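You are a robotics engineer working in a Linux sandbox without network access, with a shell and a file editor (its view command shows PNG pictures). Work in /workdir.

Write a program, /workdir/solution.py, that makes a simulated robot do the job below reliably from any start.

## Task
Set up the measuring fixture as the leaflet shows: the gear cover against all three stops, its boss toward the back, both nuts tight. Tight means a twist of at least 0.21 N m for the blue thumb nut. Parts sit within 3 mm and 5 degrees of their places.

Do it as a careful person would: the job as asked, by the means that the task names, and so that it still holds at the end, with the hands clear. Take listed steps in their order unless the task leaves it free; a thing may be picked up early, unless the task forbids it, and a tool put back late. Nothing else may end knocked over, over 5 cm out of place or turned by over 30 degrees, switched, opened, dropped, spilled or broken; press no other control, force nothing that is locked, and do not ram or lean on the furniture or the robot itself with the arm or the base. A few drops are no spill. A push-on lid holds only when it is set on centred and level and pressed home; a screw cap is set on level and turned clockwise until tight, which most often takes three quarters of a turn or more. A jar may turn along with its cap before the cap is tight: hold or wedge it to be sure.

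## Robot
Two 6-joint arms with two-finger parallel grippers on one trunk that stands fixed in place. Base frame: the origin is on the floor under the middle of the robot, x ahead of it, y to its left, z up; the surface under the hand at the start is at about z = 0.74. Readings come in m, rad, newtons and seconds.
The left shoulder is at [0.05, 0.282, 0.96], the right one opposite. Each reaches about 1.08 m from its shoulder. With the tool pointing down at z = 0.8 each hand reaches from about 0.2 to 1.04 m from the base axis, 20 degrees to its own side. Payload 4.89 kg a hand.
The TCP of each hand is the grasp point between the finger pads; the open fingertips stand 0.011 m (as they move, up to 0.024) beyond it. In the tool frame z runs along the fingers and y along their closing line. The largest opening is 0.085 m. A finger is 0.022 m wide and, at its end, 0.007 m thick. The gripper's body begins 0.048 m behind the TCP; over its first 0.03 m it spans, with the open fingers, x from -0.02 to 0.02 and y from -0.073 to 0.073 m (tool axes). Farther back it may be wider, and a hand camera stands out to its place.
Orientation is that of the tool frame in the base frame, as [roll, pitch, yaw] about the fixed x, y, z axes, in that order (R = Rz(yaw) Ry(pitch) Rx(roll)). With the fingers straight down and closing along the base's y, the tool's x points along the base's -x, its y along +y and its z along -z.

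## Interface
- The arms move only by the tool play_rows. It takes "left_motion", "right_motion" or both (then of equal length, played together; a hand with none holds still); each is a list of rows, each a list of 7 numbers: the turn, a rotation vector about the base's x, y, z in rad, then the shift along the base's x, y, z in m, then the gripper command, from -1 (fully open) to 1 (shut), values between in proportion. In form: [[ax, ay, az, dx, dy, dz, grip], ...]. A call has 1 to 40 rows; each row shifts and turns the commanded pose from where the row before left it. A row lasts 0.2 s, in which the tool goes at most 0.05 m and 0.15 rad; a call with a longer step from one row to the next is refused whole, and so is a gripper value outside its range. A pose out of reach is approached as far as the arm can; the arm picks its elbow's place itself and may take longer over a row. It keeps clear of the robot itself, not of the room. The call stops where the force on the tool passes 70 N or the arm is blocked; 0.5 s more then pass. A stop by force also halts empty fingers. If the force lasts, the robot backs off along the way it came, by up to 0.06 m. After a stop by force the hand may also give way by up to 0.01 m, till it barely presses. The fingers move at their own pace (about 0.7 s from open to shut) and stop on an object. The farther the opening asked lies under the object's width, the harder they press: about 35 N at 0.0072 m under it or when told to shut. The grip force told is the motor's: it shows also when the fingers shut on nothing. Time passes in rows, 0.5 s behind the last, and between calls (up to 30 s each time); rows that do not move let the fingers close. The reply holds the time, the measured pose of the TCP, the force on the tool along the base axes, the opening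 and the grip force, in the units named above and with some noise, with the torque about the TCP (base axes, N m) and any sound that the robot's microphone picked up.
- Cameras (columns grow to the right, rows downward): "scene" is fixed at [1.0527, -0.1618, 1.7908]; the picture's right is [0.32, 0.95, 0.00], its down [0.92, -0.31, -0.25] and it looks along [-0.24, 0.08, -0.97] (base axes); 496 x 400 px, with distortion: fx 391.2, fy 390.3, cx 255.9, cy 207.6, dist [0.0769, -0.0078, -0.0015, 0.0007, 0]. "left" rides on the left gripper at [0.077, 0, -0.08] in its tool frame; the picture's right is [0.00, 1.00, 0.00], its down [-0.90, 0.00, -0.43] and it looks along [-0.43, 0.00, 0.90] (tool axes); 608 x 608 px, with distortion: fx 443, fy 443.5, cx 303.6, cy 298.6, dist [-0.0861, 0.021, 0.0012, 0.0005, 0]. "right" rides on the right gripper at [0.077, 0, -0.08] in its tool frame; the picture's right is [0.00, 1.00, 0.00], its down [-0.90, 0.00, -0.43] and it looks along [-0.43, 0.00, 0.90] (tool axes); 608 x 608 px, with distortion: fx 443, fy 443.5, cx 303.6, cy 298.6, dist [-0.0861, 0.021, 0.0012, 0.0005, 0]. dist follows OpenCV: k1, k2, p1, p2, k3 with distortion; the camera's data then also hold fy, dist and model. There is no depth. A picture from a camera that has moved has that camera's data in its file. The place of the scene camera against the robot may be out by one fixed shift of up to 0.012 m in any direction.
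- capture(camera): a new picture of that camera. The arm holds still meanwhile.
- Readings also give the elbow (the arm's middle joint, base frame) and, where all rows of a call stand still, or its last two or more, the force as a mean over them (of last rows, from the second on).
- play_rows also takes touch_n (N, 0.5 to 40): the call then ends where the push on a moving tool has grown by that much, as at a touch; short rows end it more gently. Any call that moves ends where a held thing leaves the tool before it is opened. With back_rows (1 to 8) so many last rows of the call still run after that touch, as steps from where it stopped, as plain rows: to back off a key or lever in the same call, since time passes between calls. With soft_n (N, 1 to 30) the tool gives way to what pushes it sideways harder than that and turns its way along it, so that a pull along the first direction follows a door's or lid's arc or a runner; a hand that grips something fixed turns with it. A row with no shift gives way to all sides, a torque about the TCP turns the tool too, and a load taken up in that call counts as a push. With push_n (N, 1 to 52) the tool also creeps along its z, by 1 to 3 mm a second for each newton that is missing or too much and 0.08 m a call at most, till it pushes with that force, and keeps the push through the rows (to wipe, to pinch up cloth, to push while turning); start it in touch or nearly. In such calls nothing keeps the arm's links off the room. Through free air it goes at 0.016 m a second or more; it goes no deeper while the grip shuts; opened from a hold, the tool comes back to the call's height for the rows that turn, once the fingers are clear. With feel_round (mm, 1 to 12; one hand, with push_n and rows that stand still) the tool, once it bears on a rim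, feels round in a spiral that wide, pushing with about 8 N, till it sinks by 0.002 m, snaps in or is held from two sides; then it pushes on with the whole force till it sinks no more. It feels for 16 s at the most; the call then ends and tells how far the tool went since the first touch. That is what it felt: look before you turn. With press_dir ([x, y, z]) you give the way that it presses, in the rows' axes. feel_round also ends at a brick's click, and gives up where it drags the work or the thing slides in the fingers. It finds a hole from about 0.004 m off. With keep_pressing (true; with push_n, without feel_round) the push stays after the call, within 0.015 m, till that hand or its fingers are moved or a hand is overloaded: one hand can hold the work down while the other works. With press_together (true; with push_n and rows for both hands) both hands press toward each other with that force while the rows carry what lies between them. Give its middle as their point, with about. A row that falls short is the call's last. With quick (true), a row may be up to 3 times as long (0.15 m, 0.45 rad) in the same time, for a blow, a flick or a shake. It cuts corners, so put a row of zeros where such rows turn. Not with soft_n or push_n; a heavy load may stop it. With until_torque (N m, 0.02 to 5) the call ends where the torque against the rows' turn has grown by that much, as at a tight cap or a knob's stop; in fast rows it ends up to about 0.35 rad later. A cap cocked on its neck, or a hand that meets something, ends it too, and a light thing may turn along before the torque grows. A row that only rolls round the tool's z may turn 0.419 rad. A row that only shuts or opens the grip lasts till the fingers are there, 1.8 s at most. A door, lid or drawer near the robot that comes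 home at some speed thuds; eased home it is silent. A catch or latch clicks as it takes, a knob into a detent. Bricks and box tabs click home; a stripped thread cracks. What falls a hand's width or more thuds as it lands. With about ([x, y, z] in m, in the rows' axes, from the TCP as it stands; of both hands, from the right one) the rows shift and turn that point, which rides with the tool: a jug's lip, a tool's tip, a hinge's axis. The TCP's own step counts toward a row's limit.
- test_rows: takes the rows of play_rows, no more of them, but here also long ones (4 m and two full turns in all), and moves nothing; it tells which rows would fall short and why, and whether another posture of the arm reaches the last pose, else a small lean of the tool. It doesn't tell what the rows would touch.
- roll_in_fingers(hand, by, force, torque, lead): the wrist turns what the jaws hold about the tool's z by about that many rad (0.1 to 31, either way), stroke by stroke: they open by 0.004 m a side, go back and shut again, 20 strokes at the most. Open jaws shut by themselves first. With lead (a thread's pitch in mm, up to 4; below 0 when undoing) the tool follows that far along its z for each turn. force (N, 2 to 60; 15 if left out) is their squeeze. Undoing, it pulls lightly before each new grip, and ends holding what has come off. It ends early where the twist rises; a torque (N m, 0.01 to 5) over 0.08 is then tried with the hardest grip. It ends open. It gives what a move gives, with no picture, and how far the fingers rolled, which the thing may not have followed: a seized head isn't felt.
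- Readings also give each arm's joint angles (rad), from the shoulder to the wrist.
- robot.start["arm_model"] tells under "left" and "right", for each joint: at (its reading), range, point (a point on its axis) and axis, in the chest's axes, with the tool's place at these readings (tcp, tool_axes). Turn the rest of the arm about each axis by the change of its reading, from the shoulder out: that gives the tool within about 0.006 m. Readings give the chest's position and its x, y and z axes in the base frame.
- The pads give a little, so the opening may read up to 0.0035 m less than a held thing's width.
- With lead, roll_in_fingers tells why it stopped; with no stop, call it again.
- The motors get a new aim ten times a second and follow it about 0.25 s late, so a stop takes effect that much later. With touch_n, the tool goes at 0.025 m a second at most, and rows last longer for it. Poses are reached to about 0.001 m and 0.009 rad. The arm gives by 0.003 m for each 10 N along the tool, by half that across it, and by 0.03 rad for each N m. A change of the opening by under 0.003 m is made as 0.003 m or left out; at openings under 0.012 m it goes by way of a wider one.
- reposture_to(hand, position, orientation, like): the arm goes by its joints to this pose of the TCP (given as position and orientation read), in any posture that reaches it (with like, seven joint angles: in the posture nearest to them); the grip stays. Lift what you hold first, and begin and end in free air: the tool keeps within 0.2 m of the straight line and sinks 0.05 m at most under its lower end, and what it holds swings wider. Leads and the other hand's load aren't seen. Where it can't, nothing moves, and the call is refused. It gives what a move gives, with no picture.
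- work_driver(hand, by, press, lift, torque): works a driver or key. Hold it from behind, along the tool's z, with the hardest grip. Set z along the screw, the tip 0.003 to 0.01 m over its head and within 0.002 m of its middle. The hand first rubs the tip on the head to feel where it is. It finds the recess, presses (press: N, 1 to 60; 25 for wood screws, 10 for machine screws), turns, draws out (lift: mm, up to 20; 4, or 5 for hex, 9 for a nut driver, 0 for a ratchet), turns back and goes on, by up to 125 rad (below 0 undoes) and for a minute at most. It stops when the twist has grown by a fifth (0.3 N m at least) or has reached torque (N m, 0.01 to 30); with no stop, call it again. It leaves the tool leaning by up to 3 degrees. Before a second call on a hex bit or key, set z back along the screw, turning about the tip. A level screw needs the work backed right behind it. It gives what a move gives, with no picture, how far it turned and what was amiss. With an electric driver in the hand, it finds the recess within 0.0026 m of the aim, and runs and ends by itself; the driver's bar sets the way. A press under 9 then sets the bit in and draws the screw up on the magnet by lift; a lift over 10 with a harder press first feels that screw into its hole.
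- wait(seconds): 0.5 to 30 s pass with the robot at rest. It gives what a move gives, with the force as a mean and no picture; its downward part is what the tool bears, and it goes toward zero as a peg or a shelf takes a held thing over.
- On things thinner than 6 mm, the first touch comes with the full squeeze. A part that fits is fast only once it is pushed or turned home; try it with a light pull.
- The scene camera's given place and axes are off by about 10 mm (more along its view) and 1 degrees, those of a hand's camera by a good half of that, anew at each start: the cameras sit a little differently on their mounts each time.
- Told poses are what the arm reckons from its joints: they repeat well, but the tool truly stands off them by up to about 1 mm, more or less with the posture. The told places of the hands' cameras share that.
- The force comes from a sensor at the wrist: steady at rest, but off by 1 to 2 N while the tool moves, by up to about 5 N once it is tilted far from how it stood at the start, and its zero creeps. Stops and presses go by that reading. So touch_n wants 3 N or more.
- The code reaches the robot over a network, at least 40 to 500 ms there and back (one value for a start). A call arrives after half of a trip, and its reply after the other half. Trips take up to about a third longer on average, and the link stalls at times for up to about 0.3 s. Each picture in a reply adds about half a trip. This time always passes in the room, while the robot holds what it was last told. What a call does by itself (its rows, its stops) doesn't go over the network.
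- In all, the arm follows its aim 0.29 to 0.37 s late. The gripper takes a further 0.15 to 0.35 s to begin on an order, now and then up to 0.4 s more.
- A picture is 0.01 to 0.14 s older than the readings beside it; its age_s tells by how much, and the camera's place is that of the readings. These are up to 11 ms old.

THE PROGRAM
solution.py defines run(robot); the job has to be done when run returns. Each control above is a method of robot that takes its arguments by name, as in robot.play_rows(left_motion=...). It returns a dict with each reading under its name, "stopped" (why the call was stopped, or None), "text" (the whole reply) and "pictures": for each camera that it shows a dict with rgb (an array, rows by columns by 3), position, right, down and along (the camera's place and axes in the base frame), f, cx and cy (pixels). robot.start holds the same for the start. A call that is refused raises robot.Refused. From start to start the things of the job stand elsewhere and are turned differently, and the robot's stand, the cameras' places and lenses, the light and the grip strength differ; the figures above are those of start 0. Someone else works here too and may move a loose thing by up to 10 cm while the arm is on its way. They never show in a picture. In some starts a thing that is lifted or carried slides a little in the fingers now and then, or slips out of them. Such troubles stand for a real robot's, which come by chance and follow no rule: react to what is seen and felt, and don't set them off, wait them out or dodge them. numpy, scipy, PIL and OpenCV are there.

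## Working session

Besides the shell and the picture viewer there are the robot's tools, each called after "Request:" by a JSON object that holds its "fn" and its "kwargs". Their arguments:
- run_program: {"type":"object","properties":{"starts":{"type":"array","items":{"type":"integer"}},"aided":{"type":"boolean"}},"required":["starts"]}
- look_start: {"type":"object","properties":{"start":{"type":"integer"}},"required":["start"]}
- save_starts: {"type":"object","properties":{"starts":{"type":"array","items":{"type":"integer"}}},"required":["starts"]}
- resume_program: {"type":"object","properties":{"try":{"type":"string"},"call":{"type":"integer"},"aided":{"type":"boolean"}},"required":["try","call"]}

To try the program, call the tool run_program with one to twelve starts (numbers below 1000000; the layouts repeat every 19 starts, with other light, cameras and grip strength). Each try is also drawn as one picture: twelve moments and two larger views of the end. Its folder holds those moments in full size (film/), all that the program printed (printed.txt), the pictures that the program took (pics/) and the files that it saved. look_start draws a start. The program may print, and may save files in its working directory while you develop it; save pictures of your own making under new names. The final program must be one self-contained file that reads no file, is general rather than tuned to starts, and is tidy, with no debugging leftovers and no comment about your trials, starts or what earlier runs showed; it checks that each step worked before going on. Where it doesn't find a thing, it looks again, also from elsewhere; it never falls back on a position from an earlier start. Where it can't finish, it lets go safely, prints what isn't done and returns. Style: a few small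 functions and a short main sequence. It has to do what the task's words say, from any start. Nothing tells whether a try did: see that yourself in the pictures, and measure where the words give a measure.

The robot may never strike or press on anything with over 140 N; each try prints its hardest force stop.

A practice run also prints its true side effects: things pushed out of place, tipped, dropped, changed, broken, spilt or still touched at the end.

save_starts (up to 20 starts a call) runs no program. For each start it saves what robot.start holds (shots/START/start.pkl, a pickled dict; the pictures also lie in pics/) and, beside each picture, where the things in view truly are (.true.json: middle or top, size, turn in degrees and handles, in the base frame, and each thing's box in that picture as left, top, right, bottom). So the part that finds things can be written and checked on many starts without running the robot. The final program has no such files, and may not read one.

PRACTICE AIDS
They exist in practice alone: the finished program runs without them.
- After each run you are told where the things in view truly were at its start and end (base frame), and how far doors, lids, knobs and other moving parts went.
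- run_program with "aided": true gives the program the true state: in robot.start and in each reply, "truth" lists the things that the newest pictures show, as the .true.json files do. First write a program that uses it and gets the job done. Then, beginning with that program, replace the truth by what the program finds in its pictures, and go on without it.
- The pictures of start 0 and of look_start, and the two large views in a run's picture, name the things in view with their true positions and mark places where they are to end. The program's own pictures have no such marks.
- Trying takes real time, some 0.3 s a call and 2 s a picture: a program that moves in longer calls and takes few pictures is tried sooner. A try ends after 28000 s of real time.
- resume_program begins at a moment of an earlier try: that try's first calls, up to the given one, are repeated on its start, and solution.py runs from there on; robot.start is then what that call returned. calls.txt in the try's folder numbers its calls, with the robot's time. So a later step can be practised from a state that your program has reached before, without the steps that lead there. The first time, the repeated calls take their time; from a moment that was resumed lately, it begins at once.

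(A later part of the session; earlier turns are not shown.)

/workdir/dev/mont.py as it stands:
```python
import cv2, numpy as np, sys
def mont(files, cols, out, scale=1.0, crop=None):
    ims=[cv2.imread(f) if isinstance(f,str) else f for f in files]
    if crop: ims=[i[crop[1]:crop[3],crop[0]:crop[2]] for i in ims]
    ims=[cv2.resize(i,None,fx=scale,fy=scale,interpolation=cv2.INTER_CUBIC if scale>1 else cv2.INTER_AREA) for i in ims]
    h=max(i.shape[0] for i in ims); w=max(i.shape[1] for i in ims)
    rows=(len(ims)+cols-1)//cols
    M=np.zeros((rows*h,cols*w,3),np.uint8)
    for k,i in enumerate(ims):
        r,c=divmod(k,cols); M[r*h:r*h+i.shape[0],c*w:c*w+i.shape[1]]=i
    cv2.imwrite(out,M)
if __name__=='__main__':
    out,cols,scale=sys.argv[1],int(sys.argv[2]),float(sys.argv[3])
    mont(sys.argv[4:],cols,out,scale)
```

```bash
cd /workdir/dev/src; cat p6_world.py p7_plan.py
```

```text
# ---------------------------------------------------------------- the workplace

class World:
    """Both hands and all that is known of the plate, the leaflet and the parts."""

    def __init__(self, robot):
        self.robot = robot
        self.hands = [Hand(robot, "right"), Hand(robot, "left")]
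        self.plate = self.leaflet = self.last_seen = None
        self.parts, self.doubt = [], 45
        self.setbacks, self.chance = 0, np.random.default_rng(0)

    def solids(self, without=None):
        found = placed(self.plate, KIT + leaflet_solids(self.leaflet, self.doubt))
        return found + [s for part in self.parts if part is not without for s in placed(part.frame, part.kind.solids)]

    def at(self, place):
        return apply(self.plate, np.array([place], float))[0]

    def missing(self, kind):
        return kind.count - sum(part.kind is kind for part in self.parts)

    def loose(self, kinds=KINDS):
        return [part for part in self.parts if part.kind in kinds and not part.place]

    def forget(self, part):
        self.parts.remove(part)
        self.last_seen = part.middle

    def hand_for(self, spot):
        return min(self.hands, key=lambda h: norm(h.shoulder - spot) + 0.4 * norm(h.aim[:3, 3] - spot))

    def park(self, hands):
        for hand in hands:
            if norm(hand.aim[:3, 3] - hand.home[:3, 3]) > 20:
                hand.travel(hand.home, self.solids())

    def go(self, hand, target, load=(), without=None):
        self.park([other for other in self.hands if other is not hand])
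        hand.travel(target, self.solids(without), load)

    def look(self, hand):
        """Take a picture and, once the plate is measured, tie the hand's pose to it."""
        view = hand.capture()
        if not self.doubt:
            tie_to_holes(view, self.plate)
        hand.bias += view.tool[:3, 3] - hand.tool()[:3, 3]
        hand.aim = view.tool
        return view

    def look_at(self, hand, spot, offset, twist=0):
        """Look at a spot from about that offset, turning the hand by about that twist on the way."""
        inward = unit((hand.shoulder - spot) * (1, 1, 0))
        eyes = spot + offset + np.outer([0, 50, 100, 160, 220], inward)
        tools = np.concatenate([frame(eye, aligning(Z, spot - eye)) @ turned(Z, circle(24)) for eye in eyes])
        tools = tools @ inv(CAMERA_MOUNT)
        rolls = Arm(hand, np.concatenate([tools, [hand.aim]])).roll
        cost = (strain(hand, tools, WIDEST, self.solids()) + np.repeat(np.arange(len(eyes)), 24)
                + 2 * np.abs(np.abs(rolls[:-1] - rolls[-1]) - twist))
        if not np.isfinite(cost.min()):
            return []
        self.go(hand, tools[cost.argmin()])
        if hand.grip > -1:
            hand.set_opening(WIDEST)
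        return [self.look(hand)]

    def look_twice(self, hand, spot, height=350):
        """Two pictures of a spot, one from either side; after setbacks, from other sides."""
        angle = self.chance.normal(0, 0.25 * self.setbacks)
        side = np.array([np.sin(angle), np.cos(angle), 0]) * np.copysign(90, hand.aim[1, 3] - spot[1])
        return [view for s in (side, -side) for view in self.look_at(hand, spot, s + (-30, 0, height))]


def find_workplace(world):
    """Lift the hands clear, and find the plate and the leaflet in the scene camera's picture."""
    for hand in world.hands:
        hand.play(hand.rows([shifted(hand.aim, Z * max(0, hand.home[2, 3] - hand.aim[2, 3])), hand.home]))
    for _ in range(3):
        view = View(world.robot.capture(camera="scene")["pictures"]["scene"])
        world.plate = find_plate(view, frame((800, 0, PLATE_Z)), 300, 0.5)
        if world.plate is not None:
            before_plate = world.plate @ frame((-180, 0, TABLE_Z - PLATE_Z))
            world.leaflet = inv(world.plate) @ find_leaflet([view], before_plate, (80, 220), 5, 0.2)
            return
    raise Mishap("the plate is not in view")


PLATE_VIEWS = ((-40, 0, 330), 0), ((0, -80, 230), 1.4), ((80, 30, 230), 1.4), ((-80, 40, 220), 1.4)
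KIT_SPOTS = [(-90, -250), (80, -250)], [(-20, 270)]
SEARCH_SPOTS = [(x, y, -10) for x in (-130, 30, 190) for y in (-450, -250, 0, 250, 450)]


def survey(world):
    """Measure the plate and the hands' cameras against each other, and find the leaflet and the parts."""
    views = []
    for hand, spots in zip(world.hands, KIT_SPOTS):
        for offset, twist in PLATE_VIEWS:
            for view in world.look_at(hand, world.at((0, 0, 0)), offset, twist):
                views.append(view)
                seen = find_plate(view, world.plate, 60, 0.05)
                if seen is not None:
                    view.holes = find_holes(view, seen)
                    world.plate, world.doubt = calibrate(views, world.plate, world.hands), 18
        for x, y in spots:
            views += world.look_twice(hand, world.at((x, y, -10)))
    for view in views:
        view.holes = find_holes(view, world.plate)
    world.plate, world.doubt = calibrate(views, world.plate, world.hands), 0
    for view in views:
        tie_to_holes(view, world.plate)
    world.leaflet = inv(world.plate) @ find_leaflet(views, world.plate @ world.leaflet, (26, 14), 2, 0.04)
    take_stock(world, views)


def ground_gap(world, kind, where):
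    """How far a part is above the kit; a shank that stands in a hole doesn't count."""
    where = inv(world.plate) @ where
    in_hole = where[2, 2] > 0.95 and norm(np.vstack([HOLES, RACK_HOLES]) - where[:3, 3], axis=1).min() < 5
    points = apply(where, np.vstack([corners(solid) for solid in (kind.body if in_hole else kind.solids)]))
    beyond = np.array([np.abs(points - solid.frame[:3, 3]) - solid.half for solid in KIT if not solid.round])
    tops = np.array([[solid.frame[2, 3] + solid.half[2]] for solid in KIT if not solid.round])
    return (points[:, 2] - tops)[(beyond[..., :2] < -2.5).all(-1)].min(initial=np.inf)


def settled(world, kind, where):
    """The frame in which a part seen there rests on the kit; None if it would be sunk into it."""
    for option in (where, where @ kind.twin) if kind.shank else (where,):
        gap = ground_gap(world, kind, option)
        if abs(gap) < 3.5:
            return shifted(option, -gap * Z)
    return where if ground_gap(world, kind, where) > -6 else None


def showing(world, part, views):
    """The views that show at least half of a part's outline."""
    def points(view, blockers):
        return len(outline(view, part.kind.pieces, part.frame, blockers)[0])

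    return [view for view in views if points(view, world.solids(part)) > max(15, points(view, []) / 2)]


def take_stock(world, views):
    """Forget the loose parts that these pictures show to be gone, and find those that are missing."""
    for part in world.loose():
        shown = showing(world, part, views)
        if shown and refine(part.kind, part.frame, shown, world.solids(part), STEADY)[1] < 0.4:
            world.forget(part)
    for kind in KINDS:
        for part in find_parts(kind, world.missing(kind), views, world.parts, world.solids()):
            dbg('found', kind.name, part.middle - world.plate[:3, 3], part.frame[:3, 2], round(part.fit[0], 2), part.fit[1], round(ground_gap(world, kind, part.frame), 1))  # DEV
            part.frame = settled(world, kind, part.frame)
            if part.frame is not None:
                world.parts.append(part)


def search(world, kind):
    """Look for the missing parts of a kind, from where one was last seen outward."""
    last = world.at((0, -250, 0)) if world.last_seen is None else world.last_seen
    spots = sorted((world.at(spot) for spot in SEARCH_SPOTS), key=lambda spot: norm(spot - last))
    views = []
    for spot in [np.append(last[:2], PLATE_Z - 10), *spots]:
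        if not world.missing(kind):
            return
        views = views[-4:] + world.look_twice(world.hand_for(spot), spot, 300)
        take_stock(world, views)


def check(world, part, views, slack=STEADY):
    """Correct a part's frame by close pictures. It is a mishap if it isn't there, or lies the other way round."""
    kind, blockers = part.kind, world.solids(part)
    where, fit = refine(kind, part.frame, views, blockers, slack)
    rec('check', world, views[0], part, part.frame, where, fit)  # DEV
    dbg('check', kind.name, round(fit, 2), len(views), where[:3, 3] - part.frame[:3, 3], np.degrees(turn_between(part.frame, where)))  # DEV
    if fit < 0.4:
        world.forget(part)
        raise Mishap(f"a {kind.name} is not where it was")
    part.frame = where
    if kind.shank and not part.place:
        as_known, reverse = (mark_shown(kind, w, views, blockers) for w in (where, where @ kind.twin))
        if reverse > as_known + 1.6:
            part.frame = where @ kind.twin
            raise Mishap(f"a {kind.name} lies the other way round")


# ---------------------------------------------------------------- planning

Plan = namedtuple("Plan", "cost part hand grasp hold opening goal")
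HOVER, RELEASE, PEG_DROP, REGRASP = 45, 8, 4, 8
SKEWS = np.array([(0, 0, 0)] + [(size * np.cos(a), 0, size * np.sin(a)) for size in (0.2, 0.4, 0.6) for a in circle(8)])


def stroke_cost(hand, tools, width, opening, others, own):
    """The worst strain in coming down on a part with open fingers, and in shutting them."""
    cost = np.zeros(len(tools))
    for height, gap, solids in [(0, width, others)] + [(h, opening, others + own) for h in (0, HOVER, 10, 24)]:
        free = np.isfinite(cost)
        if free.any():
            cost[free] = np.maximum(cost[free], strain(hand, shifted(tools[free], height * Z), gap, solids))
    return cost


def tool_choices(kind, where):
    """The tool's frames by grasp and by turn about a round part's axis."""
    turns = turned(Z, circle(24 if kind.round else 1))
    return where @ turns @ np.array([grasp.frame for grasp in kind.grasps])[:, None]


def grasp_costs(world, part, where, tools, clearance):
    """The costs by hand, grasp and choice of the tool's frame, with the part in that frame."""
    widths = np.array([grasp.width for grasp in part.kind.grasps])
    others, own = world.solids(part), placed(where, part.kind.solids)
    costs = np.zeros((len(world.hands), *tools.shape[:2]))
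    for width in set(widths):
        for cost, hand in zip(costs, world.hands):
            row, opening = tools[widths == width].reshape(-1, 4, 4), min(WIDEST, width + clearance)
            cost[widths == width] = stroke_cost(hand, row, width, opening, others, own).reshape(-1, tools.shape[1])
    return costs


def place_costs(world, part, goals):
    """The costs by goal, hand and grasp. An upright peg may be let go just above its seat."""
    goals = [shifted(goal, Z * PEG_DROP * (bool(part.kind.shank) and goal[2, 2] > 0.9)) for goal in goals]
    return np.array([grasp_costs(world, part, g, tool_choices(part.kind, g), RELEASE).min(-1) for g in goals])


def plan_pick(world, part, goals, onward, thorough):
    """The cheapest way to take a part up, given what each grasp costs from there on, by goal and hand.

    Askew fingers turn a clamp as they shut. After setbacks, chance leads to other grasps.
    """
    tools, clearances = tool_choices(part.kind, part.frame), (14, 8)
    extra = np.array([[grasp.cost] for grasp in part.kind.grasps])
    if thorough and part.kind is CLAMP:
        tools, clearances = tools @ frame(18 * Z, SKEWS) @ frame(-18 * Z), (14, 8, 30)
        extra = extra + np.outer([max(grasp.width, 22) for grasp in CLAMP.grasps], norm(SKEWS, axis=1))
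    picks = np.stack([grasp_costs(world, part, part.frame, tools, c) + extra for c in clearances], -1)
    total = onward + picks.min((2, 3)) + world.chance.uniform(0, 3 * world.setbacks, picks.shape[:2])
    p, h, g = np.unravel_index(total.argmin(), total.shape)
    t, c = np.unravel_index(picks[h, g].argmin(), picks[h, g].shape)
    grasp = part.kind.grasps[g]
    return Plan(total.min(), part, world.hands[h], grasp, inv(part.frame) @ tools[g, t],
                min(WIDEST, grasp.width + clearances[c]), goals[p])


def spare_places(world, part):
    """Free places for setting the part down: its spare seats, and roomy spots in both hands' reach."""
    kind, others = part.kind, world.solids(part)
    places = [p for p in (world.plate @ seat for seat in kind.seats)
              if gaps(moved_balls(p, part_balls(kind)), others[len(KIT):]).min() > 6]
    spots = apply(world.plate, grid(range(-120, 121, 10), range(-320, 321, 10)).reshape(-1, 3) + BOARD_Z * Z)
    room = gaps(np.c_[spots, np.full(len(spots), kind.radius)], others[2:], 40)
    merit = np.where(room > 4, room, -1e3) - np.max([norm(spots - h.shoulder, axis=1) for h in world.hands], 0) / 8
    for _ in range(7):
        spot = spots[merit.argmax()]
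        for posture in kind.stable:
            posture = posture @ frame(-kind.middle)
            lowest = apply(posture, np.vstack(kind.pieces))[:, 2].min()
            headings = circle(1 if kind.round and posture[2, 2] > 0.99 else 8)
            places += [frame(spot - lowest * Z, angle * Z) @ posture for angle in headings]
        merit[(norm(spots - spot, axis=1) < 110) | (room <= 4)] = -np.inf
        if not np.isfinite(merit.max()):
            break
    return places


def plan_move(world, part, goal, thorough):
    """The best next move of a part toward its goal: straight there or, if thorough, by way of spare places."""
    goals = [goal] + (spare_places(world, part) if thorough else [])
    costs = place_costs(world, part, goals)
    onward, regrasp = costs[:1], REGRASP + np.array([grasp.cost for grasp in part.kind.grasps])
    for _ in range(3):
        from_spare = (costs[1:] + regrasp + onward.min(0)).min((1, 2), keepdims=True)
        onward = np.concatenate([costs[:1], costs[1:] + from_spare])
    return plan_pick(world, part, goals, onward, thorough)


def in_the_way(world, part, where):
    """The other parts that this one would meet in being lifted from that frame, or lowered to it."""
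    balls = moved_balls(shifted(where, np.outer(range(4, HOVER, 6), Z)), part_balls(part.kind))
    return [other for other in world.parts
            if other is not part and gaps(balls, placed(other.frame, other.kind.solids)).min() < -4]


def plan_aside(world, parts):
    """Take the uppermost of these parts, or what lies on that, to a spare place."""
    part = max(parts, key=lambda p: p.middle[2])
    above = [other for other in in_the_way(world, part, part.frame) if other.middle[2] > part.middle[2]]
    if above:
        return plan_aside(world, above)
    if part.tight:
        raise Mishap("a tight nut is in the way")
    goals = spare_places(world, part)
    return plan_pick(world, part, goals, place_costs(world, part, goals), True)


def on_plate(world, part):
    return (np.abs(apply(inv(world.plate), part.middle[None])[0, :2]) < (68, 110)).all()


def next_move(world, kind, goal):
    """The next move for getting a part of that kind to the goal; it may be one that makes room."""
    loose = world.loose([kind])
    loose = [part for part in loose if on_plate(world, part)] or loose
    for thorough, limit in ((False, 2 * REGRASP), (True, np.inf)):
        plan = min((plan_move(world, part, goal, thorough) for part in loose), key=lambda p: p.cost, default=None)
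        if plan and plan.cost < limit:
            others = in_the_way(world, plan.part, plan.part.frame) + in_the_way(world, plan.part, plan.goal)
            return plan_aside(world, others) if others else plan
    wanted = [goal[:3, 3]] + [part.middle for part in loose]
    near = [other for other in world.loose() if other not in loose
            and norm(wanted - other.middle, axis=1).min() < kind.radius + other.kind.radius + 25]
    return plan_aside(world, near) if near and loose else None
```

```bash
cd /workdir/dev/src; cat p8_act.py p9_main.py
```

```text
# ---------------------------------------------------------------- moving a part

def pick_up(world, plan):
    """Grasp the part. Returns its frame in the tool's."""
    hand, part = plan.hand, plan.part
    hand.set_opening(plan.opening)
    world.go(hand, shifted(part.frame @ plan.hold, HOVER * Z))
    check(world, part, [world.look(hand)])
    tool = part.frame @ plan.hold
    hand.play(hand.rows([shifted(tool, (HOVER - 5) * Z), tool], 5), touch_n=6)
    short = hand.aim[:3, 3] - tool[:3, 3]
    if norm(short) < 3.5:
        hand.set_opening(0)
        if hand.holds(plan.grasp.width):
            return shifted(inv(plan.grasp.frame), -short @ tool[:3, :3] * (1, 0, 1))
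    world.forget(part)
    release(hand, plan.opening)
    raise Mishap(f"the fingers did not get hold of a {part.kind.name}")


def see_held(world, hand, part, held):
    """The held part's frame in the tool's, as the hand's camera shows it: as it was, or slid in the fingers."""
    view = world.look(hand)
    pads = view.tool @ frame(15 * Z)

    def fitted(slide, slack):
        guess = pads @ slide @ frame(-15 * Z) @ held
        return refine(part.kind, guess, [view], world.solids(part), slack, view.tool)

    where, fit = fitted(frame(), HELD)
    if fit < 0.65:
        slides = [frame(z * Z, turn * Y) for z in (0, -5, 5, 10) for turn in (0, -0.25, 0.25)]
        slid, better = max((fitted(slide, SLID) for slide in slides), key=lambda pair: pair[1])
        where, fit = (slid, better) if better > fit + 0.15 else (where, fit)
    rec('held', world, view, part, view.tool @ held, where, fit)  # DEV
    dbg('held', part.kind.name, round(fit, 2), (inv(view.tool) @ where @ inv(held) @ frame(15 * Z))[:3, 3] - 15 * Z, np.degrees(turn_between(held, inv(view.tool) @ where)))  # DEV
    return inv(view.tool) @ where if fit > 0.35 else held


def placing_tool(world, plan, held):
    """The tool's frame that brings the held part to its goal, by the best turn of a round one."""
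    kind, hand = plan.part.kind, plan.hand
    tools = plan.goal @ turned(Z, circle(24 if kind.round else 1)) @ inv(held)
    cost = stroke_cost(hand, shifted(tools, PEG_DROP * Z), plan.grasp.width, plan.grasp.width + RELEASE,
                       world.solids(plan.part), [])
    if not np.isfinite(cost.min()):
        raise Mishap(f"the {kind.name} can't be put down as it is held")
    return tools[(cost + [0.4 * norm(turn_between(hand.aim, tool)) for tool in tools]).argmin()]


def lower(plan, tool):
    """Lower the held part to its goal, feeling for the hole if it meets a rim. Returns whether it got there."""
    hand, kind = plan.hand, plan.part.kind

    def height():
        if not hand.holds(plan.grasp.width):
            raise Mishap(f"the {kind.name} slipped out")
        return hand.tool()[2, 3] - tool[2, 3]

    hand.play(hand.rows([shifted(tool, (kind.depth + 6) * Z), shifted(tool, -1.5 * Z)], 3.5), touch_n=6)
    dbg('lowered', round(height(), 1))  # DEV
    if 5 < height() < kind.depth + 3 and kind is not COVER and plan.goal[2, 2] > 0.99:
        hand.play(hand.rows([hand.aim] * 3), push_n=10, feel_round=4, press_dir=[0, 0, -1])
        hand.aim = hand.tool()
        dbg('felt', hand.aim[:3, 3] - tool[:3, 3])  # DEV
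        if 2 < height() < kind.depth - 2:
            hand.move(shifted(hand.aim, -(height() + 1) * Z), 3.5, touch_n=10)
    return height() < 5


def put_down(world, plan, held):
    """Carry the held part to its goal, look how it sits in the fingers, and lower it there."""
    hand, kind, tries = plan.hand, plan.part.kind, 0
    above = (kind.depth + 18) * Z
    while tries < 6:
        load = moved_balls(held, part_balls(kind))
        world.go(hand, shifted(placing_tool(world, plan, held), above), [load], plan.part)
        held = see_held(world, hand, plan.part, held)
        tool = placing_tool(world, plan, held)
        if norm(shifted(tool, above)[:3, 3] - hand.aim[:3, 3]) > 6 or norm(turn_between(tool, hand.aim)) > 0.1:
            tries += 1
        elif lower(plan, tool):
            return
        else:
            tries += 2
            hand.move(shifted(hand.aim, Z * (tool[2, 3] + above[2] - hand.aim[2, 3])))
    raise Mishap(f"the {kind.name} does not go into its place")


def release(hand, opening):
    hand.set_opening(opening)
    hand.move(shifted(hand.aim, HOVER * Z), 15)


def put_back(world, plan, origin, held):
    """Set a part that can't be placed down where it came from."""
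    hand = plan.hand
    try:
        world.go(hand, shifted(origin, HOVER * Z), [moved_balls(held, part_balls(plan.part.kind))], plan.part)
    finally:
        if hand.holds(plan.grasp.width):
            hand.move(shifted(hand.aim, Z * (origin[2, 3] - 2 - hand.aim[2, 3])), 4, touch_n=5)
            release(hand, plan.grasp.width + RELEASE)


def carry(world, plan):
    hand, part = plan.hand, plan.part
    dbg('PLAN', part.kind.name, hand.side, round(plan.cost, 1), plan.grasp.width, plan.opening, (part.frame @ plan.hold)[:3, 2], plan.goal[:3, 3] - world.plate[:3, 3])  # DEV
    held = pick_up(world, plan)
    origin, part.place = hand.aim, None
    try:
        put_down(world, plan, held)
    except Mishap:
        world.forget(part)
        if hand.holds(plan.grasp.width):
            put_back(world, plan, origin, held)
        world.last_seen = hand.aim[:3, 3]
        raise
    part.frame = plan.goal
    release(hand, plan.grasp.width + RELEASE)
    check(world, part, [world.look(hand)])


# ---------------------------------------------------------------- pushing a part

def plan_push(world, part, spot, direction):
    """The cost, hand and tool's frame for coming down with shut fingers at a spot and pushing on from there."""
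    tips = np.array([pinch(0, PAD * np.sin(tilt), tilt, 0) for tilt in (0, 0.15, 0.3, 0.45)])
    tools = (frame(spot) @ turned(Z, np.arctan2(direction[1], direction[0]) + circle(8))[:, None] @ tips).reshape(-1, 4, 4)
    costs = np.array([np.maximum(stroke_cost(hand, tools, 0, 0, world.solids(), []),
                                 strain(hand, shifted(tools, 20 * direction), 0, world.solids(part)))
                      + norm(hand.aim[:3, 3] - spot) / 200 + 1 - np.abs(tools[:, :3, 1] @ direction)
                      + [0.3 * norm(turn_between(hand.aim, tool)) for tool in tools] for hand in world.hands])
    h, t = np.unravel_index(costs.argmin(), costs.shape)
    return costs.min(), world.hands[h], tools[t]


def push(world, part, spot, direction, way):
    """Push a part gently, from a spot beside it, by that way at most."""
    cost, hand, tool = plan_push(world, part, spot, direction)
    if not np.isfinite(cost):
        raise Mishap(f"no room for pushing the {part.kind.name}")
    world.go(hand, shifted(tool, 30 * Z))
    hand.set_opening(0)
    world.look(hand)
    if not hand.move(tool, 5, touch_n=6):
        hand.move(shifted(tool, way * direction), way / 39.9, touch_n=4)
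    dbg('pushed', round((hand.aim[:3, 3] - tool[:3, 3]) @ direction, 1), hand.read('force'))  # DEV
    back = hand.aim[:3, 3] + direction * min(0, direction @ (tool[:3, 3] - hand.aim[:3, 3]))
    hand.play(hand.rows(shifted(tool, back - tool[:3, 3] + np.outer((0, HOVER), Z)), 12))


# ---------------------------------------------------------------- tightening a nut

PITCH, NUT_WIDTH, STEP = 1.25, 28, 0.11
SEATED, TIGHT, FIRM = 0.15, 0.25, 0.38      # N m: the nut touches, is tight with a margin, has had enough


def plan_stroke(world, nut, axis):
    """The hand and the tool's frames for the longest clockwise stroke about the stud."""
    angles, best = -np.arange(0, 4 * np.pi, STEP), (0, None, None)
    for hand in world.hands:
        for grasp in deep_grasps(NUT_WIDTH, 44.5, (0, 8, -8, 16, -16, 24, -24, 32, -32)):
            tools = axis @ turned(Z, angles) @ grasp.frame
            free = np.isfinite(stroke_cost(hand, tools, NUT_WIDTH, NUT_WIDTH + RELEASE, world.solids(nut), []))
            free &= Arm(hand, tools).spare > 4
            for first, last in np.flatnonzero(np.diff(np.r_[0, free, 0])).reshape(-1, 2):
                merit = (last - first) / (1 + 2 * grasp.cost) - norm(hand.aim[:3, 3] - axis[:3, 3]) / 200
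                best = max(best, (merit, hand, tools[first:last]), key=lambda option: option[0])
    if best[0] < 3:
        raise Mishap("no room for turning the nut")
    lead = np.linspace(1, 0, len(best[2])) * len(best[2]) * STEP * PITCH / (2 * np.pi)
    return best[1], shifted(best[2], np.outer(lead, Z))


def twist(hand, axis):
    """The torque on the tool about the stud."""
    lever = (hand.tool()[:3, 3] - axis[:3, 3]) / 1000
    return (hand.read("torque") + np.cross(lever, hand.read("force")))[2]


def turn_rows(hand, stroke, last):
    first = np.argmin([norm(turn_between(tool, hand.aim)) for tool in stroke])
    steps = np.linspace(first, last, int(abs(last - first) + 3) // 4 + 1).round().astype(int)
    return hand.rows(stroke[steps[1:]], swing=0.445)


def regrip(hand, stroke, axis):
    """Let go of the nut and take it again at the stroke's start. Returns the twist read with open fingers."""
    rows = hand.grip_rows(NUT_WIDTH + RELEASE) + turn_rows(hand, stroke, 0) + hand.rows([stroke[0]] * 3)
    hand.play(rows, quick=True)
    zero = twist(hand, axis)
    hand.set_opening(0)
    if not hand.holds(NUT_WIDTH - 0.5):
        raise Mishap("the nut is not between the fingers")
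    return zero


def run_down(hand, stroke, axis):
    """Turn the nut in quick strokes until it touches the clamp."""
    for _ in range(int(50 / STEP / len(stroke)) + 1):
        regrip(hand, stroke, axis)
        if hand.play(turn_rows(hand, stroke, len(stroke) - 1), quick=True, until_torque=SEATED):
            dbg('seated after', _, np.argmin([norm(turn_between(tool, hand.aim)) for tool in stroke]), len(stroke))  # DEV
            return
    raise Mishap("the nut does not run down")


def pull_tight(hand, stroke, axis):
    """Turn on bit by bit. Weak fingers slip round the nut's lobes, so the twist counts at its peak."""
    twists = []
    while len(twists) < 60:
        zero = regrip(hand, stroke, axis)
        for tool in stroke[1:16]:
            hand.move(tool)
            twists.append(twist(hand, axis) - zero)
            if max(twists) > max(TIGHT, FIRM - 0.004 * len(twists)):
                dbg('twists', round(zero, 2), hand.read('gripper_force'), np.array(twists))  # DEV
                return
    dbg('twists', round(zero, 2), hand.read('gripper_force'), np.array(twists))  # DEV
    raise Mishap("the nut does not get tight")


def tighten(world, nut):
    axis = world.plate @ frame(nut.place.frame[:3, 3] * (1, 1, 0))
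    hand, stroke = plan_stroke(world, nut, axis)
    dbg('stroke', hand.side, len(stroke) * STEP, stroke[0][:3, 2])  # DEV
    hand.set_opening(NUT_WIDTH + RELEASE)
    world.go(hand, shifted(stroke[0], HOVER * Z))
    check(world, nut, [world.look(hand)])
    try:
        if hand.move(stroke[0], 5, touch_n=6):
            raise Mishap("something is in the way beside the nut")
        run_down(hand, stroke, axis)
        nut.frame = axis @ frame(40 * Z)
        pull_tight(hand, stroke, axis)
        nut.tight = True
    finally:
        release(hand, NUT_WIDTH + RELEASE)


# ---------------------------------------------------------------- the job

@dataclass(eq=False)
class Place:
    """Where the leaflet shows a part, in the plate's frame, and how far off it may be in millimetres and radians."""
    kind: Kind
    name: str
    frame: np.ndarray
    reach: float = 4
    swing: float = np.inf


PEG_PLACES = [Place(kind, name, frame(hole(name))) for kind, names in ((REST, RESTS), (STOP, STOPS))
              for name in names]
COVER_PLACE = Place(COVER, "the rests", frame((-3, -2.5, 18), np.pi / 2 * Z), 10, 0.12)
CLAMP_PLACES = [Place(CLAMP, name, frame(hole(name), heading * Z), 2.5, 0.045)
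                for name, heading in zip(STUDS, (np.pi / 2, -np.pi / 2))]
NUT_PLACES = [Place(NUT, name, frame(hole(name) + 47.5 * Z)) for name in STUDS[::-1]]
PUSHES = ((72, 13, 3), -Y, STOPS[:1]), ((4, -56, 3), -X, STOPS[1:])     # from where by the cover, which way, to which stops


def is_at(world, part, place, leeway=1.0):
    off = inv(world.plate @ place.frame) @ part.frame
    return (part.kind is place.kind and norm(off[:2, 3]) < leeway * place.reach and -10 < off[2, 3] < leeway * 3
            and off[2, 2] > np.cos(leeway * 0.08) and abs(np.arctan2(off[1, 0], off[0, 0])) < leeway * place.swing)


def advance(world, place):
    """Make one move toward filling a place. Where none is found, the parts have to be looked at anew."""
    plan = next_move(world, place.kind, world.plate @ place.frame)
    if not plan or not np.isfinite(plan.cost):
        for part in world.loose([place.kind]):
            world.forget(part)
        raise Mishap(f"no {place.kind.name} can be taken up")
    carry(world, plan)


def bring(world, place):
    """Get a part to that place, unless one is there already. Returns the part."""
    for _ in range(14):
        search(world, place.kind)
        for part in world.parts:
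            if part.place is place or is_at(world, part, place):
                world.setbacks *= part.place is place
                part.place = place
                return part
        if not world.loose([place.kind]):
            break
        try:
            advance(world, place)
        except Mishap:
            dbg('MISHAP', sys.exc_info()[1])  # DEV
            world.setbacks += 1
    raise Mishap(f"no {place.kind.name} could be brought to {place.name}")


def inspect(world):
    """Measure from above whether the placed parts are still at their places, the uppermost first."""
    search(world, COVER)
    spot = world.at((0, 0, 20))
    views = world.look_twice(world.hand_for(spot), spot, 210)
    for part in sorted((p for p in world.parts if p.place), key=lambda p: -KINDS.index(p.kind)):
        shown = showing(world, part, views)
        if shown:
            check(world, part, shown, PLACED)
        if not is_at(world, part, part.place, 1.6):
            part.place = None
            raise Mishap(f"a {part.kind.name} has left its place")


def gap_to(world, cover, stops):
    """The widest gap between the cover and these stops."""
    heads = np.array([(*world.at(hole(name) + 24 * Z), 8) for name in stops])
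    return gaps(heads, placed(cover.frame, COVER.solids), 30).max()


def seat_cover(world):
    """Lay the cover on the rests, and push it until it touches all three stops."""
    cover = bring(world, COVER_PLACE)
    for _ in range(4):
        dbg('gaps', np.array([gap_to(world, cover, [name]) for name in STOPS]))  # DEV
        if gap_to(world, cover, STOPS) < 0.4:
            return
        for spot, direction, stops in PUSHES:
            gap, direction = gap_to(world, cover, stops), world.plate[:3, :3] @ direction
            if gap > 0:
                push(world, cover, apply(cover.frame, np.array([spot]))[0], direction, 23 + gap)
                cover.frame = shifted(cover.frame, (gap + 0.7) * direction)
        inspect(world)
    raise Mishap("the cover does not stay against the stops")


def assemble(world):
    """Each step passes over what is done already, so the whole can be begun again after a mishap."""
    for place in PEG_PLACES:
        bring(world, place)
    inspect(world)
    seat_cover(world)
    nuts = [bring(world, place) for place in CLAMP_PLACES + NUT_PLACES][2:]
    inspect(world)
    seat_cover(world)
    for nut in nuts:
        if not nut.tight:
            tighten(world, nut)
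    inspect(world)
    seat_cover(world)


def persist(step, world, tries):
    for left in reversed(range(tries)):
        try:
            return step(world)
        except Mishap:
            dbg('RESTART', sys.exc_info()[1])  # DEV
            world.setbacks += 1
            if not left:
                raise


def undone(world):
    places = PEG_PLACES + [COVER_PLACE] + CLAMP_PLACES + NUT_PLACES
    taken = [part.place for part in world.parts if part.tight or part.kind is not NUT]
    return ", ".join(f"{place.kind.name} at {place.name}" for place in places if place not in taken)


def run(robot):
    world = World(robot)
    try:
        persist(find_workplace, world, 3)
        persist(survey, world, 2)
        persist(assemble, world, 5)
    except Mishap as mishap:
        print(f"Not finished: {mishap}. Not done: {undone(world) or 'the last check'}.")
    with suppress(Mishap):
        if world.plate is not None:
            world.park(world.hands)
```

```bash
cd /workdir; cat dev/hooks.py dev/exp_full.py dev/t_sum.py dev/lib.py; ls runs | head -80; ls runs/013_start3
```

```text
# ================================================================ DEV HOOKS
import pickle as _pickle, time as _time, traceback as _tb
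np.set_printoptions(precision=2, suppress=True, linewidth=200)
_LOG = []
_TRACE = open('trace.txt', 'w')
def dbg(*a):
    print(*a, file=_TRACE, flush=True)
class _Spy:
    def __init__(s, robot):
        s._r = robot; s.start = robot.start; s.Refused = robot.Refused; s.n = 0
    def __getattr__(s, name):
        def call(**kw):
            rep = getattr(s._r, name)(**kw); s.n += 1
            slim = {k: v for k, v in rep.items() if k not in ('text', 'pictures')}
            if name == 'capture':
                P = rep['pictures'][kw['camera']]; slim['picture'] = {k: v for k, v in P.items() if k != 'rgb'}
                dbg(f'#{s.n} capture', kw['camera'])
            else:
                h = 'left' if 'left_motion' in kw or kw.get('hand') == 'left' else 'right'
                extra = {k: v for k, v in rep.items() if not k.startswith(('left_', 'right_', 'chest', 'text', 'clock', 'pictures', 'truth', 'stopped', 'right joints', 'left joints'))}
                dbg(f'#{s.n} t={rep["clock"]}', h[0], len(kw.get(h + '_motion', [])), {k: v for k, v in kw.items() if 'motion' not in k and v} or '', 'p', np.array(rep[h + '_position']) * 1000, 'F', rep[h + '_force'], rep[h + '_torque'], 'w', round(rep[h + '_grip_width'] * 1000, 1), (rep['stopped'] or '')[:110], extra or '')
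            _LOG.append((s.n, name, kw, slim))
            return rep
        return call
def _save():
    _pickle.dump(_LOG, open('log.pkl', 'wb'))
_REC = []
def rec(tag, world, view, part, guess, result, fit):
    _REC.append(dict(tag=tag, n=world.robot.n, kind=KINDS.index(part.kind), camera=view.camera, mount=view.hand.mount, opening=view.opening, guess=guess, result=result, fit=fit,
                     plate=world.plate, leaflet=world.leaflet, parts=[(KINDS.index(p.kind), p.frame) for p in world.parts if p is not part]))
    _pickle.dump(_REC, open('rec.pkl', 'wb'))
_run = run
def run(robot):
    try: _run(_Spy(robot))
    except Exception: print(_tb.format_exc()[-300:]); dbg(_tb.format_exc())
    _save()
import sys,glob,re,pickle,numpy as np
from lib import PLATES
for d in sorted(glob.glob(f'/workdir/runs/{sys.argv[1]}_start*'),key=lambda d:int(d.split('start')[1])):
    k=int(d.split('start')[1]); L=open(d+'/trace.txt').read().splitlines()
    g=[l[5:] for l in L if l.startswith('gaps')]; 
    tw=[]
    for l in L:
        if l.startswith('twists'):
            v=[float(x) for x in re.findall(r'-?\d+\.\d*',l)]; tw.append(f'{max(v[2:]):.2f}/{len(v)-2}/g{v[1]:.0f}')
    ev=[re.sub(r'stopped in row.*held thing.*','slip',l)[:60] for l in L if l.startswith(('MISHAP','RESTART','Traceback','NO PLAN'))]
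    odd=[re.search(r"^(#\d+).*\{('.*)",l).groups() for l in L if l.startswith('#') and re.search(r"\{'(?!touch_n|push_n|until_t|quick|the \w+ tool went)",l)]
    last=[]
    try:
        for n,name,kw,rep in pickle.load(open(d+'/log.pkl','rb')):
            if name=='capture' and rep.get('truth'): last=rep['truth']
    except Exception as e: ev.append('nolog')
    print(k,'gaps',g[-1] if g else '', 'push',sum(l.startswith('pushed') for l in L),'felt',sum(l.startswith('felt') for l in L),'tw',tw,'tilt',[t['tilt'] for t in last if t['name'].startswith('tall')] or '')
    for e in ev+odd: print('     ',e)
import glob, pickle, json, sys, time
import numpy as np
np.set_printoptions(precision=2, suppress=True, linewidth=200)
sys.path.insert(0,'/workdir/dev')
from mont import mont
SRC=''.join(open(f).read() for f in sorted(glob.glob('/workdir/dev/src/p*.py')))
open('/workdir/dev/main.py','w').write(SRC)
from main import *
import main as _m; _m.dbg=lambda *a: None
def start(i): return pickle.load(open(f'/workdir/shots/{i}/start.pkl','rb'))
def truth(i): return json.load(open(f'/workdir/shots/{i}/pics/000_scene.true.json'))['things']
PLATES={0:(785,10),1:(885,110),2:(835,-90),3:(785,60),4:(785,10),5:(785,-40),6:(785,10),7:(785,10),8:(785,-90),9:(785,60),10:(785,110),11:(785,110),12:(885,110),13:(785,10),14:(785,10),15:(785,10),16:(785,10),17:(885,60),18:(785,10)}
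def yawof(F): return np.degrees(np.arctan2(F[1,0],F[0,0]))
import re, os
class H:
    def __init__(s,side): s.side=side; s.mount=np.eye(4); s.w=85
    def opening(s): return s.w
def load(run):
    """-> hands, scene views, hand views (with .n call number)"""
    d=f'/workdir/runs/{run}'; log=pickle.load(open(d+'/log.pkl','rb')); hs={k:H(k) for k in('right','left')}; S=[];V=[]; last=None
    files=[f for f in sorted(glob.glob(d+'/pics/*.png'),key=lambda f:int(os.path.basename(f).split('_')[0])) if not os.path.basename(f).startswith('000')]
    files=files[len(files)-sum(x[1]=='capture' for x in log):]
    for n,name,kw,rep in log:
        if name=='capture':
            c=kw['camera']; P=dict(rep['picture']); f=files.pop(0); assert c in f; P['rgb']=cv2.imread(f)[...,::-1]
            v=View(P,hs.get(c)); v.n=n; v.file=f; v.P=P; v.last=last; v.state=rep.get('state'); (S if c=='scene' else V).append(v)
        else:
            last=rep
            for h in hs: hs[h].w=rep[h+'_grip_width']*1000
    return list(hs.values()),S,V
def rv(F): return Rotation.from_matrix(F[:3,:3]).as_rotvec()
SURVEYS={**{i:f'009_start{i}' for i in (0,1,3,12)},**{i:f'010_start{i}' for i in (2,4,5,6,7,8,11,15,16,17)}}
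NAMES={'sh':REST,'ta':STOP,'ge':COVER,'st':CLAMP,'bl':NUT}
CENTRE={REST:(0,0,3),STOP:(0,0,9),COVER:(0,0,14),CLAMP:(-2,0,20),NUT:(0,0,8.5)}
def anchor(v,P):
    v.holes=find_holes(v,P)
    if len(v.holes[0])>=3:
        c=lambda x: v.camera@frame(x[:3],.003*x[3:])
        v.camera=c(least_squares(lambda x:np.r_[x,2*hole_errors(v,P,c(x)).ravel()],np.zeros(6),loss='soft_l1').x)
def surveyed(i):
    hs,S,V=load(SURVEYS[i]); P0=frame((*PLATES[i],764))
    for k,v in enumerate(V):
        if k in (0,1,2,3,8,9,10,11): v.holes=find_holes(v,find_plate(v,P0,30,0.05))
    P=calibrate(V,P0,hs)
    for v in V: v.holes=find_holes(v,P)
    P=calibrate(V,P,hs)
    for v in V: anchor(v,P)
    Ps=find_plate(S[0],frame((800,0,764)),300,.5); L=inv(Ps)@find_leaflet(S[:1],Ps@frame((-180,0,-24)),(80,220),5,.2); L=inv(P)@find_leaflet(V,P@L,(26,14),2,.04)
    return hs,S,V,P,L
def draw(v,parts,col=(0,255,0),scale=1):
    im=v.rgb[...,::-1].astype(np.uint8).copy()
    if scale!=1: im=cv2.resize(im,None,fx=scale,fy=scale,interpolation=cv2.INTER_CUBIC)
    for p in parts:
        for pcs,c in ((p.kind.pieces,col),([corners(p.kind.mark)] if p.kind.mark else [],(255,0,255))):
            if pcs:
                pts,_=outline(v,pcs,p.frame,[])
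                for q in v.project(apply(p.frame,pts)): cv2.circle(im,tuple(((q+.5)*scale-.5).round().astype(int)),scale//2,c,-1)
    return im
002_start3
003_start0
004_start0
005_start0
006_start0
007_start0
008_start0
009_start0
009_start1
009_start12
009_start3
010_start11
010_start15
010_start16
010_start17
010_start2
010_start4
010_start5
010_start6
010_start7
010_start8
011_start0
011_start8
012_start1
012_start10
012_start12
012_start13
012_start14
012_start17
012_start18
012_start2
012_start3
012_start5
012_start7
012_start9
013_start1
013_start11
013_start12
013_start15
013_start16
013_start17
013_start18
013_start2
013_start3
013_start4
013_start5
013_start6
calls.txt
film
film.png
log.pkl
pics
printed.txt
rec.pkl
solution.py
trace.txt
```

```bash
cd /workdir; grep -v "^#" runs/013_start3/trace.txt | cut -c1-200 | head -230
```

```text
found rest peg [-124.02 -241.08    4.66] [ 0. -0.  1.] 0.79 4 -0.3
found rest peg [-122.7  -341.48   -7.99] [-0.64 -0.76  0.  ] 0.85 4 0.0
found rest peg [-45.06 141.97   4.88] [ 0. -0.  1.] 0.98 9 -0.1
found stop peg [-95.     3.93  10.8 ] [ 0. -0.  1.] 0.99 8 -0.2
found stop peg [ -35.88 -358.15   11.07] [0. 0. 1.] 0.98 4 0.1
found stop peg [-104.82 -374.14    3.1 ] [-0.  0.  1.] 0.99 4 0.1
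found gear cover [-98.92 315.95  -2.22] [0. 0. 1.] 0.96 2 -0.2
found strap clamp [  60.1  -159.6     3.81] [-0. -0.  1.] 0.93 3 -0.2
found strap clamp [ 189.16 -213.24  -13.38] [ 1.   -0.03  0.  ] 0.94 3 -0.4
found thumb nut [ 69.88 270.01  -6.98] [0. 0. 1.] 0.91 6 0.5
found thumb nut [ 69.94 190.18  -7.11] [-0. -0.  1.] 0.93 6 0.4
PLAN rest peg left 3.0 16 30 [-0.  0. -1.] [ 15.01 -30.     0.  ]
check rest peg 0.9 1 [-0.06  0.04 -0.1 ] [-0.   -0.09 -0.34]
held rest peg 0.97 [-0.25 -0.13 -0.01] [ 0.01 -0.03 -0.  ]
lowered 0.8
check rest peg 0.88 1 [ 0.26 -0.12 -0.01] [0.02 0.01 0.11]
PLAN rest peg left 3.0 16 30 [-0.  0. -1.] [14.99 30.    0.  ]
check rest peg 0.91 1 [ 1.48  0.37 -0.01] [-0.01 -0.02  0.2 ]
held rest peg 0.97 [ 0.56 -0.16  0.08] [-0.01  0.    0.  ]
held rest peg 0.95 [-0.    0.04 -0.06] [-0.    0.04 -0.  ]
lowered 0.3
check rest peg 0.95 1 [ 0.05  0.15 -0.01] [-0.01  0.03  0.15]
PLAN rest peg right 11.9 16 24 [ 0.53  0.63 -0.57] [-15.  -0.   0.]
check rest peg 0.77 1 [-0.62 -0.11 -0.07] [ 0.01  0.   -0.02]
held rest peg 0.93 [ 0.89 -0.61  0.19] [ 0.    0.08 -0.01]
lowered 0.6
check rest peg 0.82 1 [-0.28 -0.05 -0.02] [-0.01  0.01 -0.15]
PLAN stop peg right 2.9 16 30 [-0. -0. -1.] [-14.98 -60.     0.  ]
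check stop peg 0.98 1 [-1.33 -1.13 -0.1 ] [ 0.03 -0.04  0.23]
held stop peg 0.95 [ 0.27 -0.56  0.08] [-0.05 -0.05  0.  ]
lowered 0.3
check stop peg 0.98 1 [ 0.13  0.04 -0.03] [-0.02 -0.01  0.16]
PLAN stop peg left 2.9 16 30 [-0.  0. -1.] [-44.99 -30.01   0.  ]
check stop peg 0.98 1 [ 0.17  0.23 -0.05] [-0.1   0.   -0.03]
held stop peg 0.53 [0.31 0.19 0.04] [-0.01  0.01  0.  ]
lowered 0.7
check stop peg 0.99 1 [ 0.26 -0.17  0.01] [ 0.    0.07 -0.18]
PLAN stop peg right 2.9 16 30 [ 0. -0. -1.] [-45.01  29.99   0.  ]
check stop peg 0.98 1 [-1.02 -1.05 -0.06] [ 0.02 -0.01  0.34]
held stop peg 0.95 [ 1.38 -0.8   0.45] [-0.03 -0.61  0.  ]
lowered 1.7
check stop peg 0.98 1 [-0.11  0.2  -0.04] [-0.   -0.01  0.22]
check stop peg 0.99 2 [-0.06  0.04 -0.08] [ 0.12 -0.23 -0.22]
check stop peg 0.99 2 [-0.01  0.06 -0.04] [ 0.09 -0.22  0.23]
check stop peg 0.98 2 [ 0.01  0.01 -0.07] [ 0.08 -0.13 -0.  ]
check rest peg 0.99 2 [ 0.    0.02 -0.02] [0.02 0.09 0.54]
check rest peg 0.96 2 [ 0.02 -0.13  0.13] [ 0.08  0.15 -0.51]
check rest peg 0.97 2 [-0.15  0.06  0.17] [ 0.12  0.19 -0.21]
PLAN gear cover left 3.7 32 46 [ 0.13  0.22 -0.97] [-3.  -2.5 18. ]
check gear cover 0.91 1 [ 1.04  0.9  -0.32] [-0.3  -0.    0.13]
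held gear cover 0.75 [-0.01 -0.77  0.33] [ 0.04  0.08 -0.1 ]
lowered -0.5
check gear cover 0.89 1 [-0.19  0.59 -0.31] [ 0.26  0.12 -0.09]
gaps [2.08 1.78 1.87]
pushed 16.8 [-0.8  0.9  0.5]
pushed 16.9 [ 0.5 -0.1  0.8]
check gear cover 0.93 2 [-0.75 -0.74 -0.27] [-0.04  0.07  0.23]
check stop peg 0.96 2 [-0.61  0.    0.52] [ 0.11 -2.71  0.17]
check stop peg 0.98 1 [ 0.11 -0.58 -0.16] [1.9  0.14 0.12]
check stop peg 0.95 2 [-0.33  0.05  0.64] [-0.02 -2.98  0.02]
gaps [-1.47 -1.43 -1.58]
PLAN strap clamp right 4.0 22 36 [ 0.  0. -1.] [ 15.02 -60.     0.  ]
check strap clamp 0.89 1 [ 0.01 -0.02 -0.18] [-0.05  0.12  0.07]
held strap clamp 0.35 [-0.53 -0.64 -0.01] [ 0.02 -0.04 -0.13]
lowered 0.2
check strap clamp 0.75 1 [ 0.02 -0.02 -0.03] [-0.01 -0.02  0.21]
PLAN strap clamp right 44.5 14 28 [ 0.34 -0.01 -0.94] [ 135.64 -332.7    -5.  ]
check strap clamp 0.75 1 [-1.16 -1.17 -0.23] [0.12 0.18 0.02]
MISHAP the fingers did not get hold of a strap clamp
found strap clamp [ 188.54 -214.43  -13.58] [ 1.   -0.04  0.  ] 0.8 2 -0.6
PLAN strap clamp right 47.3 14 28 [ 0.34 -0.01 -0.94] [ 135.64 -332.7    -5.  ]
check strap clamp 0.75 1 [-0.43 -0.05 -0.2 ] [0.11 0.16 0.39]
MISHAP the fingers did not get hold of a strap clamp
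found strap clamp [ 189.54 -212.84  -13.27] [ 1.   -0.03  0.  ] 0.92 2 -0.3
PLAN strap clamp right 46.3 14 28 [ 0.34 -0.01 -0.94] [ 135.64 -332.7    -5.  ]
check strap clamp 0.66 1 [-1.05  0.51 -0.06] [ 0.05  0.02 -0.31]
MISHAP the fingers did not get hold of a strap clamp
found strap clamp [ 188.5  -211.55  -13.84] [ 1.   -0.04 -0.  ] 0.86 2 -0.9
PLAN strap clamp right 51.0 10 40 [ 0.15  0.32 -0.93] [ 118.08 -299.97   -5.  ]
check strap clamp 0.59 1 [ 0.24 -1.03 -0.19] [-0.38 -0.12 -0.51]
held strap clamp 0.67 [-0.85 -0.71  0.06] [ 0.02 -1.39 -0.17]
lowered 0.3
check strap clamp 0.92 1 [-1.02 -0.23 -0.15] [-0.11  0.43  0.04]
PLAN strap clamp right 24.9 72 85 [-0.    0.82 -0.58] [  66.55 -139.5   -16.  ]
check strap clamp 0.54 1 [1.17 1.06 0.01] [ 0.02 -0.01 -0.15]
held strap clamp 0.66 [-1.71 -0.32  4.94] [ 0.01 14.15 -0.06]
held strap clamp 0.69 [-0.04 -0.23  0.02] [ 0.01 -0.06 -0.02]
lowered 10.9
felt [ 4.92  0.51 10.74]
held strap clamp 0.73 [-0.59 -0.04 -0.11] [-0.12  0.46  0.32]
MISHAP the strap clamp can't be put down as it is held
found strap clamp [ 119.73 -320.48   -3.56] [-0.01 -1.    0.  ] 0.83 2 1.4
PLAN strap clamp right 27.7 72 85 [ 0.    0.34 -0.94] [  63.06 -247.98  -16.  ]
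check strap clamp 0.67 1 [ 1.46 -0.34 -0.15] [ 0.23 -0.1  -0.01]
held strap clamp 0.92 [-1.18 -0.62  2.59] [ 0.02 -0.3   0.14]
lowered -0.8
check strap clamp 0.8 1 [ 0.82 -0.26 -0.21] [ 0.1  -0.04 -0.19]
PLAN strap clamp right 10.9 22 36 [-0.17  0.   -0.98] [14.98 60.    0.  ]
check strap clamp 0.98 1 [-0.75 -1.25 -0.18] [-0.03  0.06 -0.12]
held strap clamp 0.71 [-0.5  -0.7   0.14] [-0.03  0.08 -0.06]
MISHAP the strap clamp can't be put down as it is held
found strap clamp [  61.37 -248.97    4.1 ] [-0. -0.  1.] 0.97 6 0.1
PLAN strap clamp right 13.2 22 36 [-0.34  0.   -0.94] [14.98 60.    0.  ]
check strap clamp 0.93 1 [-0.58 -1.19 -0.15] [-0.03 -0.05 -0.05]
held strap clamp 0.84 [-0.31 -0.7   0.09] [-0.02  0.15 -0.15]
lowered -0.2
check strap clamp 0.88 1 [ 0.1   0.1  -0.15] [-0.07  0.04 -0.05]
PLAN thumb nut left 3.7 28 42 [ 0.17  0.01 -0.98] [14.98 60.   47.5 ]
check thumb nut 0.76 1 [2.31 0.35 0.07] [-0.   -0.   -0.27]
held thumb nut 0.95 [-0.25 -0.02 -0.02] [ 0.    0.03 -0.  ]
lowered 12.2
felt [ 0.7   0.47 -0.27]
check thumb nut 0.92 1 [0.15 0.2  0.04] [ 0.02 -0.   -0.06]
PLAN thumb nut left 3.7 28 42 [ 0.17 -0.02 -0.98] [ 15.02 -60.    47.5 ]
check thumb nut 0.88 1 [1.86 0.15 0.1 ] [-0.02 -0.01  0.12]
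held thumb nut 0.84 [ 0.93 -0.07  0.15] [ 0.    0.03 -0.  ]
lowered 0.6
check thumb nut 0.94 1 [ 0.23 -0.    0.04] [ 0.    0.   -0.27]
check thumb nut 0.84 2 [ 0.31  0.01 -0.39] [ 0.22 -0.19 -0.03]
check thumb nut 0.84 2 [-0.05  0.13  0.18] [-0.03 -0.19  0.19]
check strap clamp 0.8 2 [ 0.36  0.14 -0.11] [0.65 0.01 0.22]
check strap clamp 0.96 2 [ 0.6  -0.72 -0.52] [-1.2  -0.11 -0.33]
check gear cover 0.95 2 [0.5  0.26 0.17] [-0.14  0.58 -0.1 ]
check stop peg 0.96 2 [ 0.35 -0.08 -0.24] [-0.77  0.27 -0.16]
check stop peg 0.95 1 [0.01 0.15 0.11] [0.17 0.42 0.26]
check stop peg 0.98 2 [ 0.35  0.08 -0.41] [-0.09  0.42  0.11]
gaps [-1.18 -0.92 -0.95]
stroke left 5.83 [-0.  0. -1.]
check thumb nut 0.83 1 [-0.81 -0.07  0.05] [ 0.01 -0.    0.04]
seated after 6 31 53
twists -0.01 37.0 [0.13 0.16 0.22 0.23 0.26 0.25 0.2  0.14 0.33 0.36]
stroke left 5.94 [-0.  0. -1.]
check thumb nut 0.84 1 [-0.35 -0.03  0.06] [-0.01  0.    0.21]
seated after 6 27 54
twists 0.0 36.8 [0.15 0.16 0.22 0.21 0.28 0.22 0.18 0.22 0.31 0.39]
check thumb nut 0.86 2 [-0.09  0.24  0.11] [0.41 0.12 0.25]
check thumb nut 0.84 2 [0.12 0.19 0.2 ] [-0.22 -0.04 -0.41]
check strap clamp 0.95 2 [ 0.02  0.64 -0.21] [-0.12 -0.38 -0.31]
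check strap clamp 0.88 2 [0.08 0.02 0.12] [ 0.26 -0.55  0.31]
check gear cover 0.96 2 [ 0.07  0.46 -0.33] [ 0.01 -0.17 -0.14]
check stop peg 0.92 2 [ 0.05  0.15 -0.03] [ 0.21  0.11 -0.08]
check stop peg 0.83 1 [-0.09  0.29  0.07] [-0.53 -0.33 -0.09]
check stop peg 0.97 2 [ 0.07 -0.17 -0.09] [-0.35  0.74 -0.29]
gaps [-0.71 -0.92 -0.81]
```

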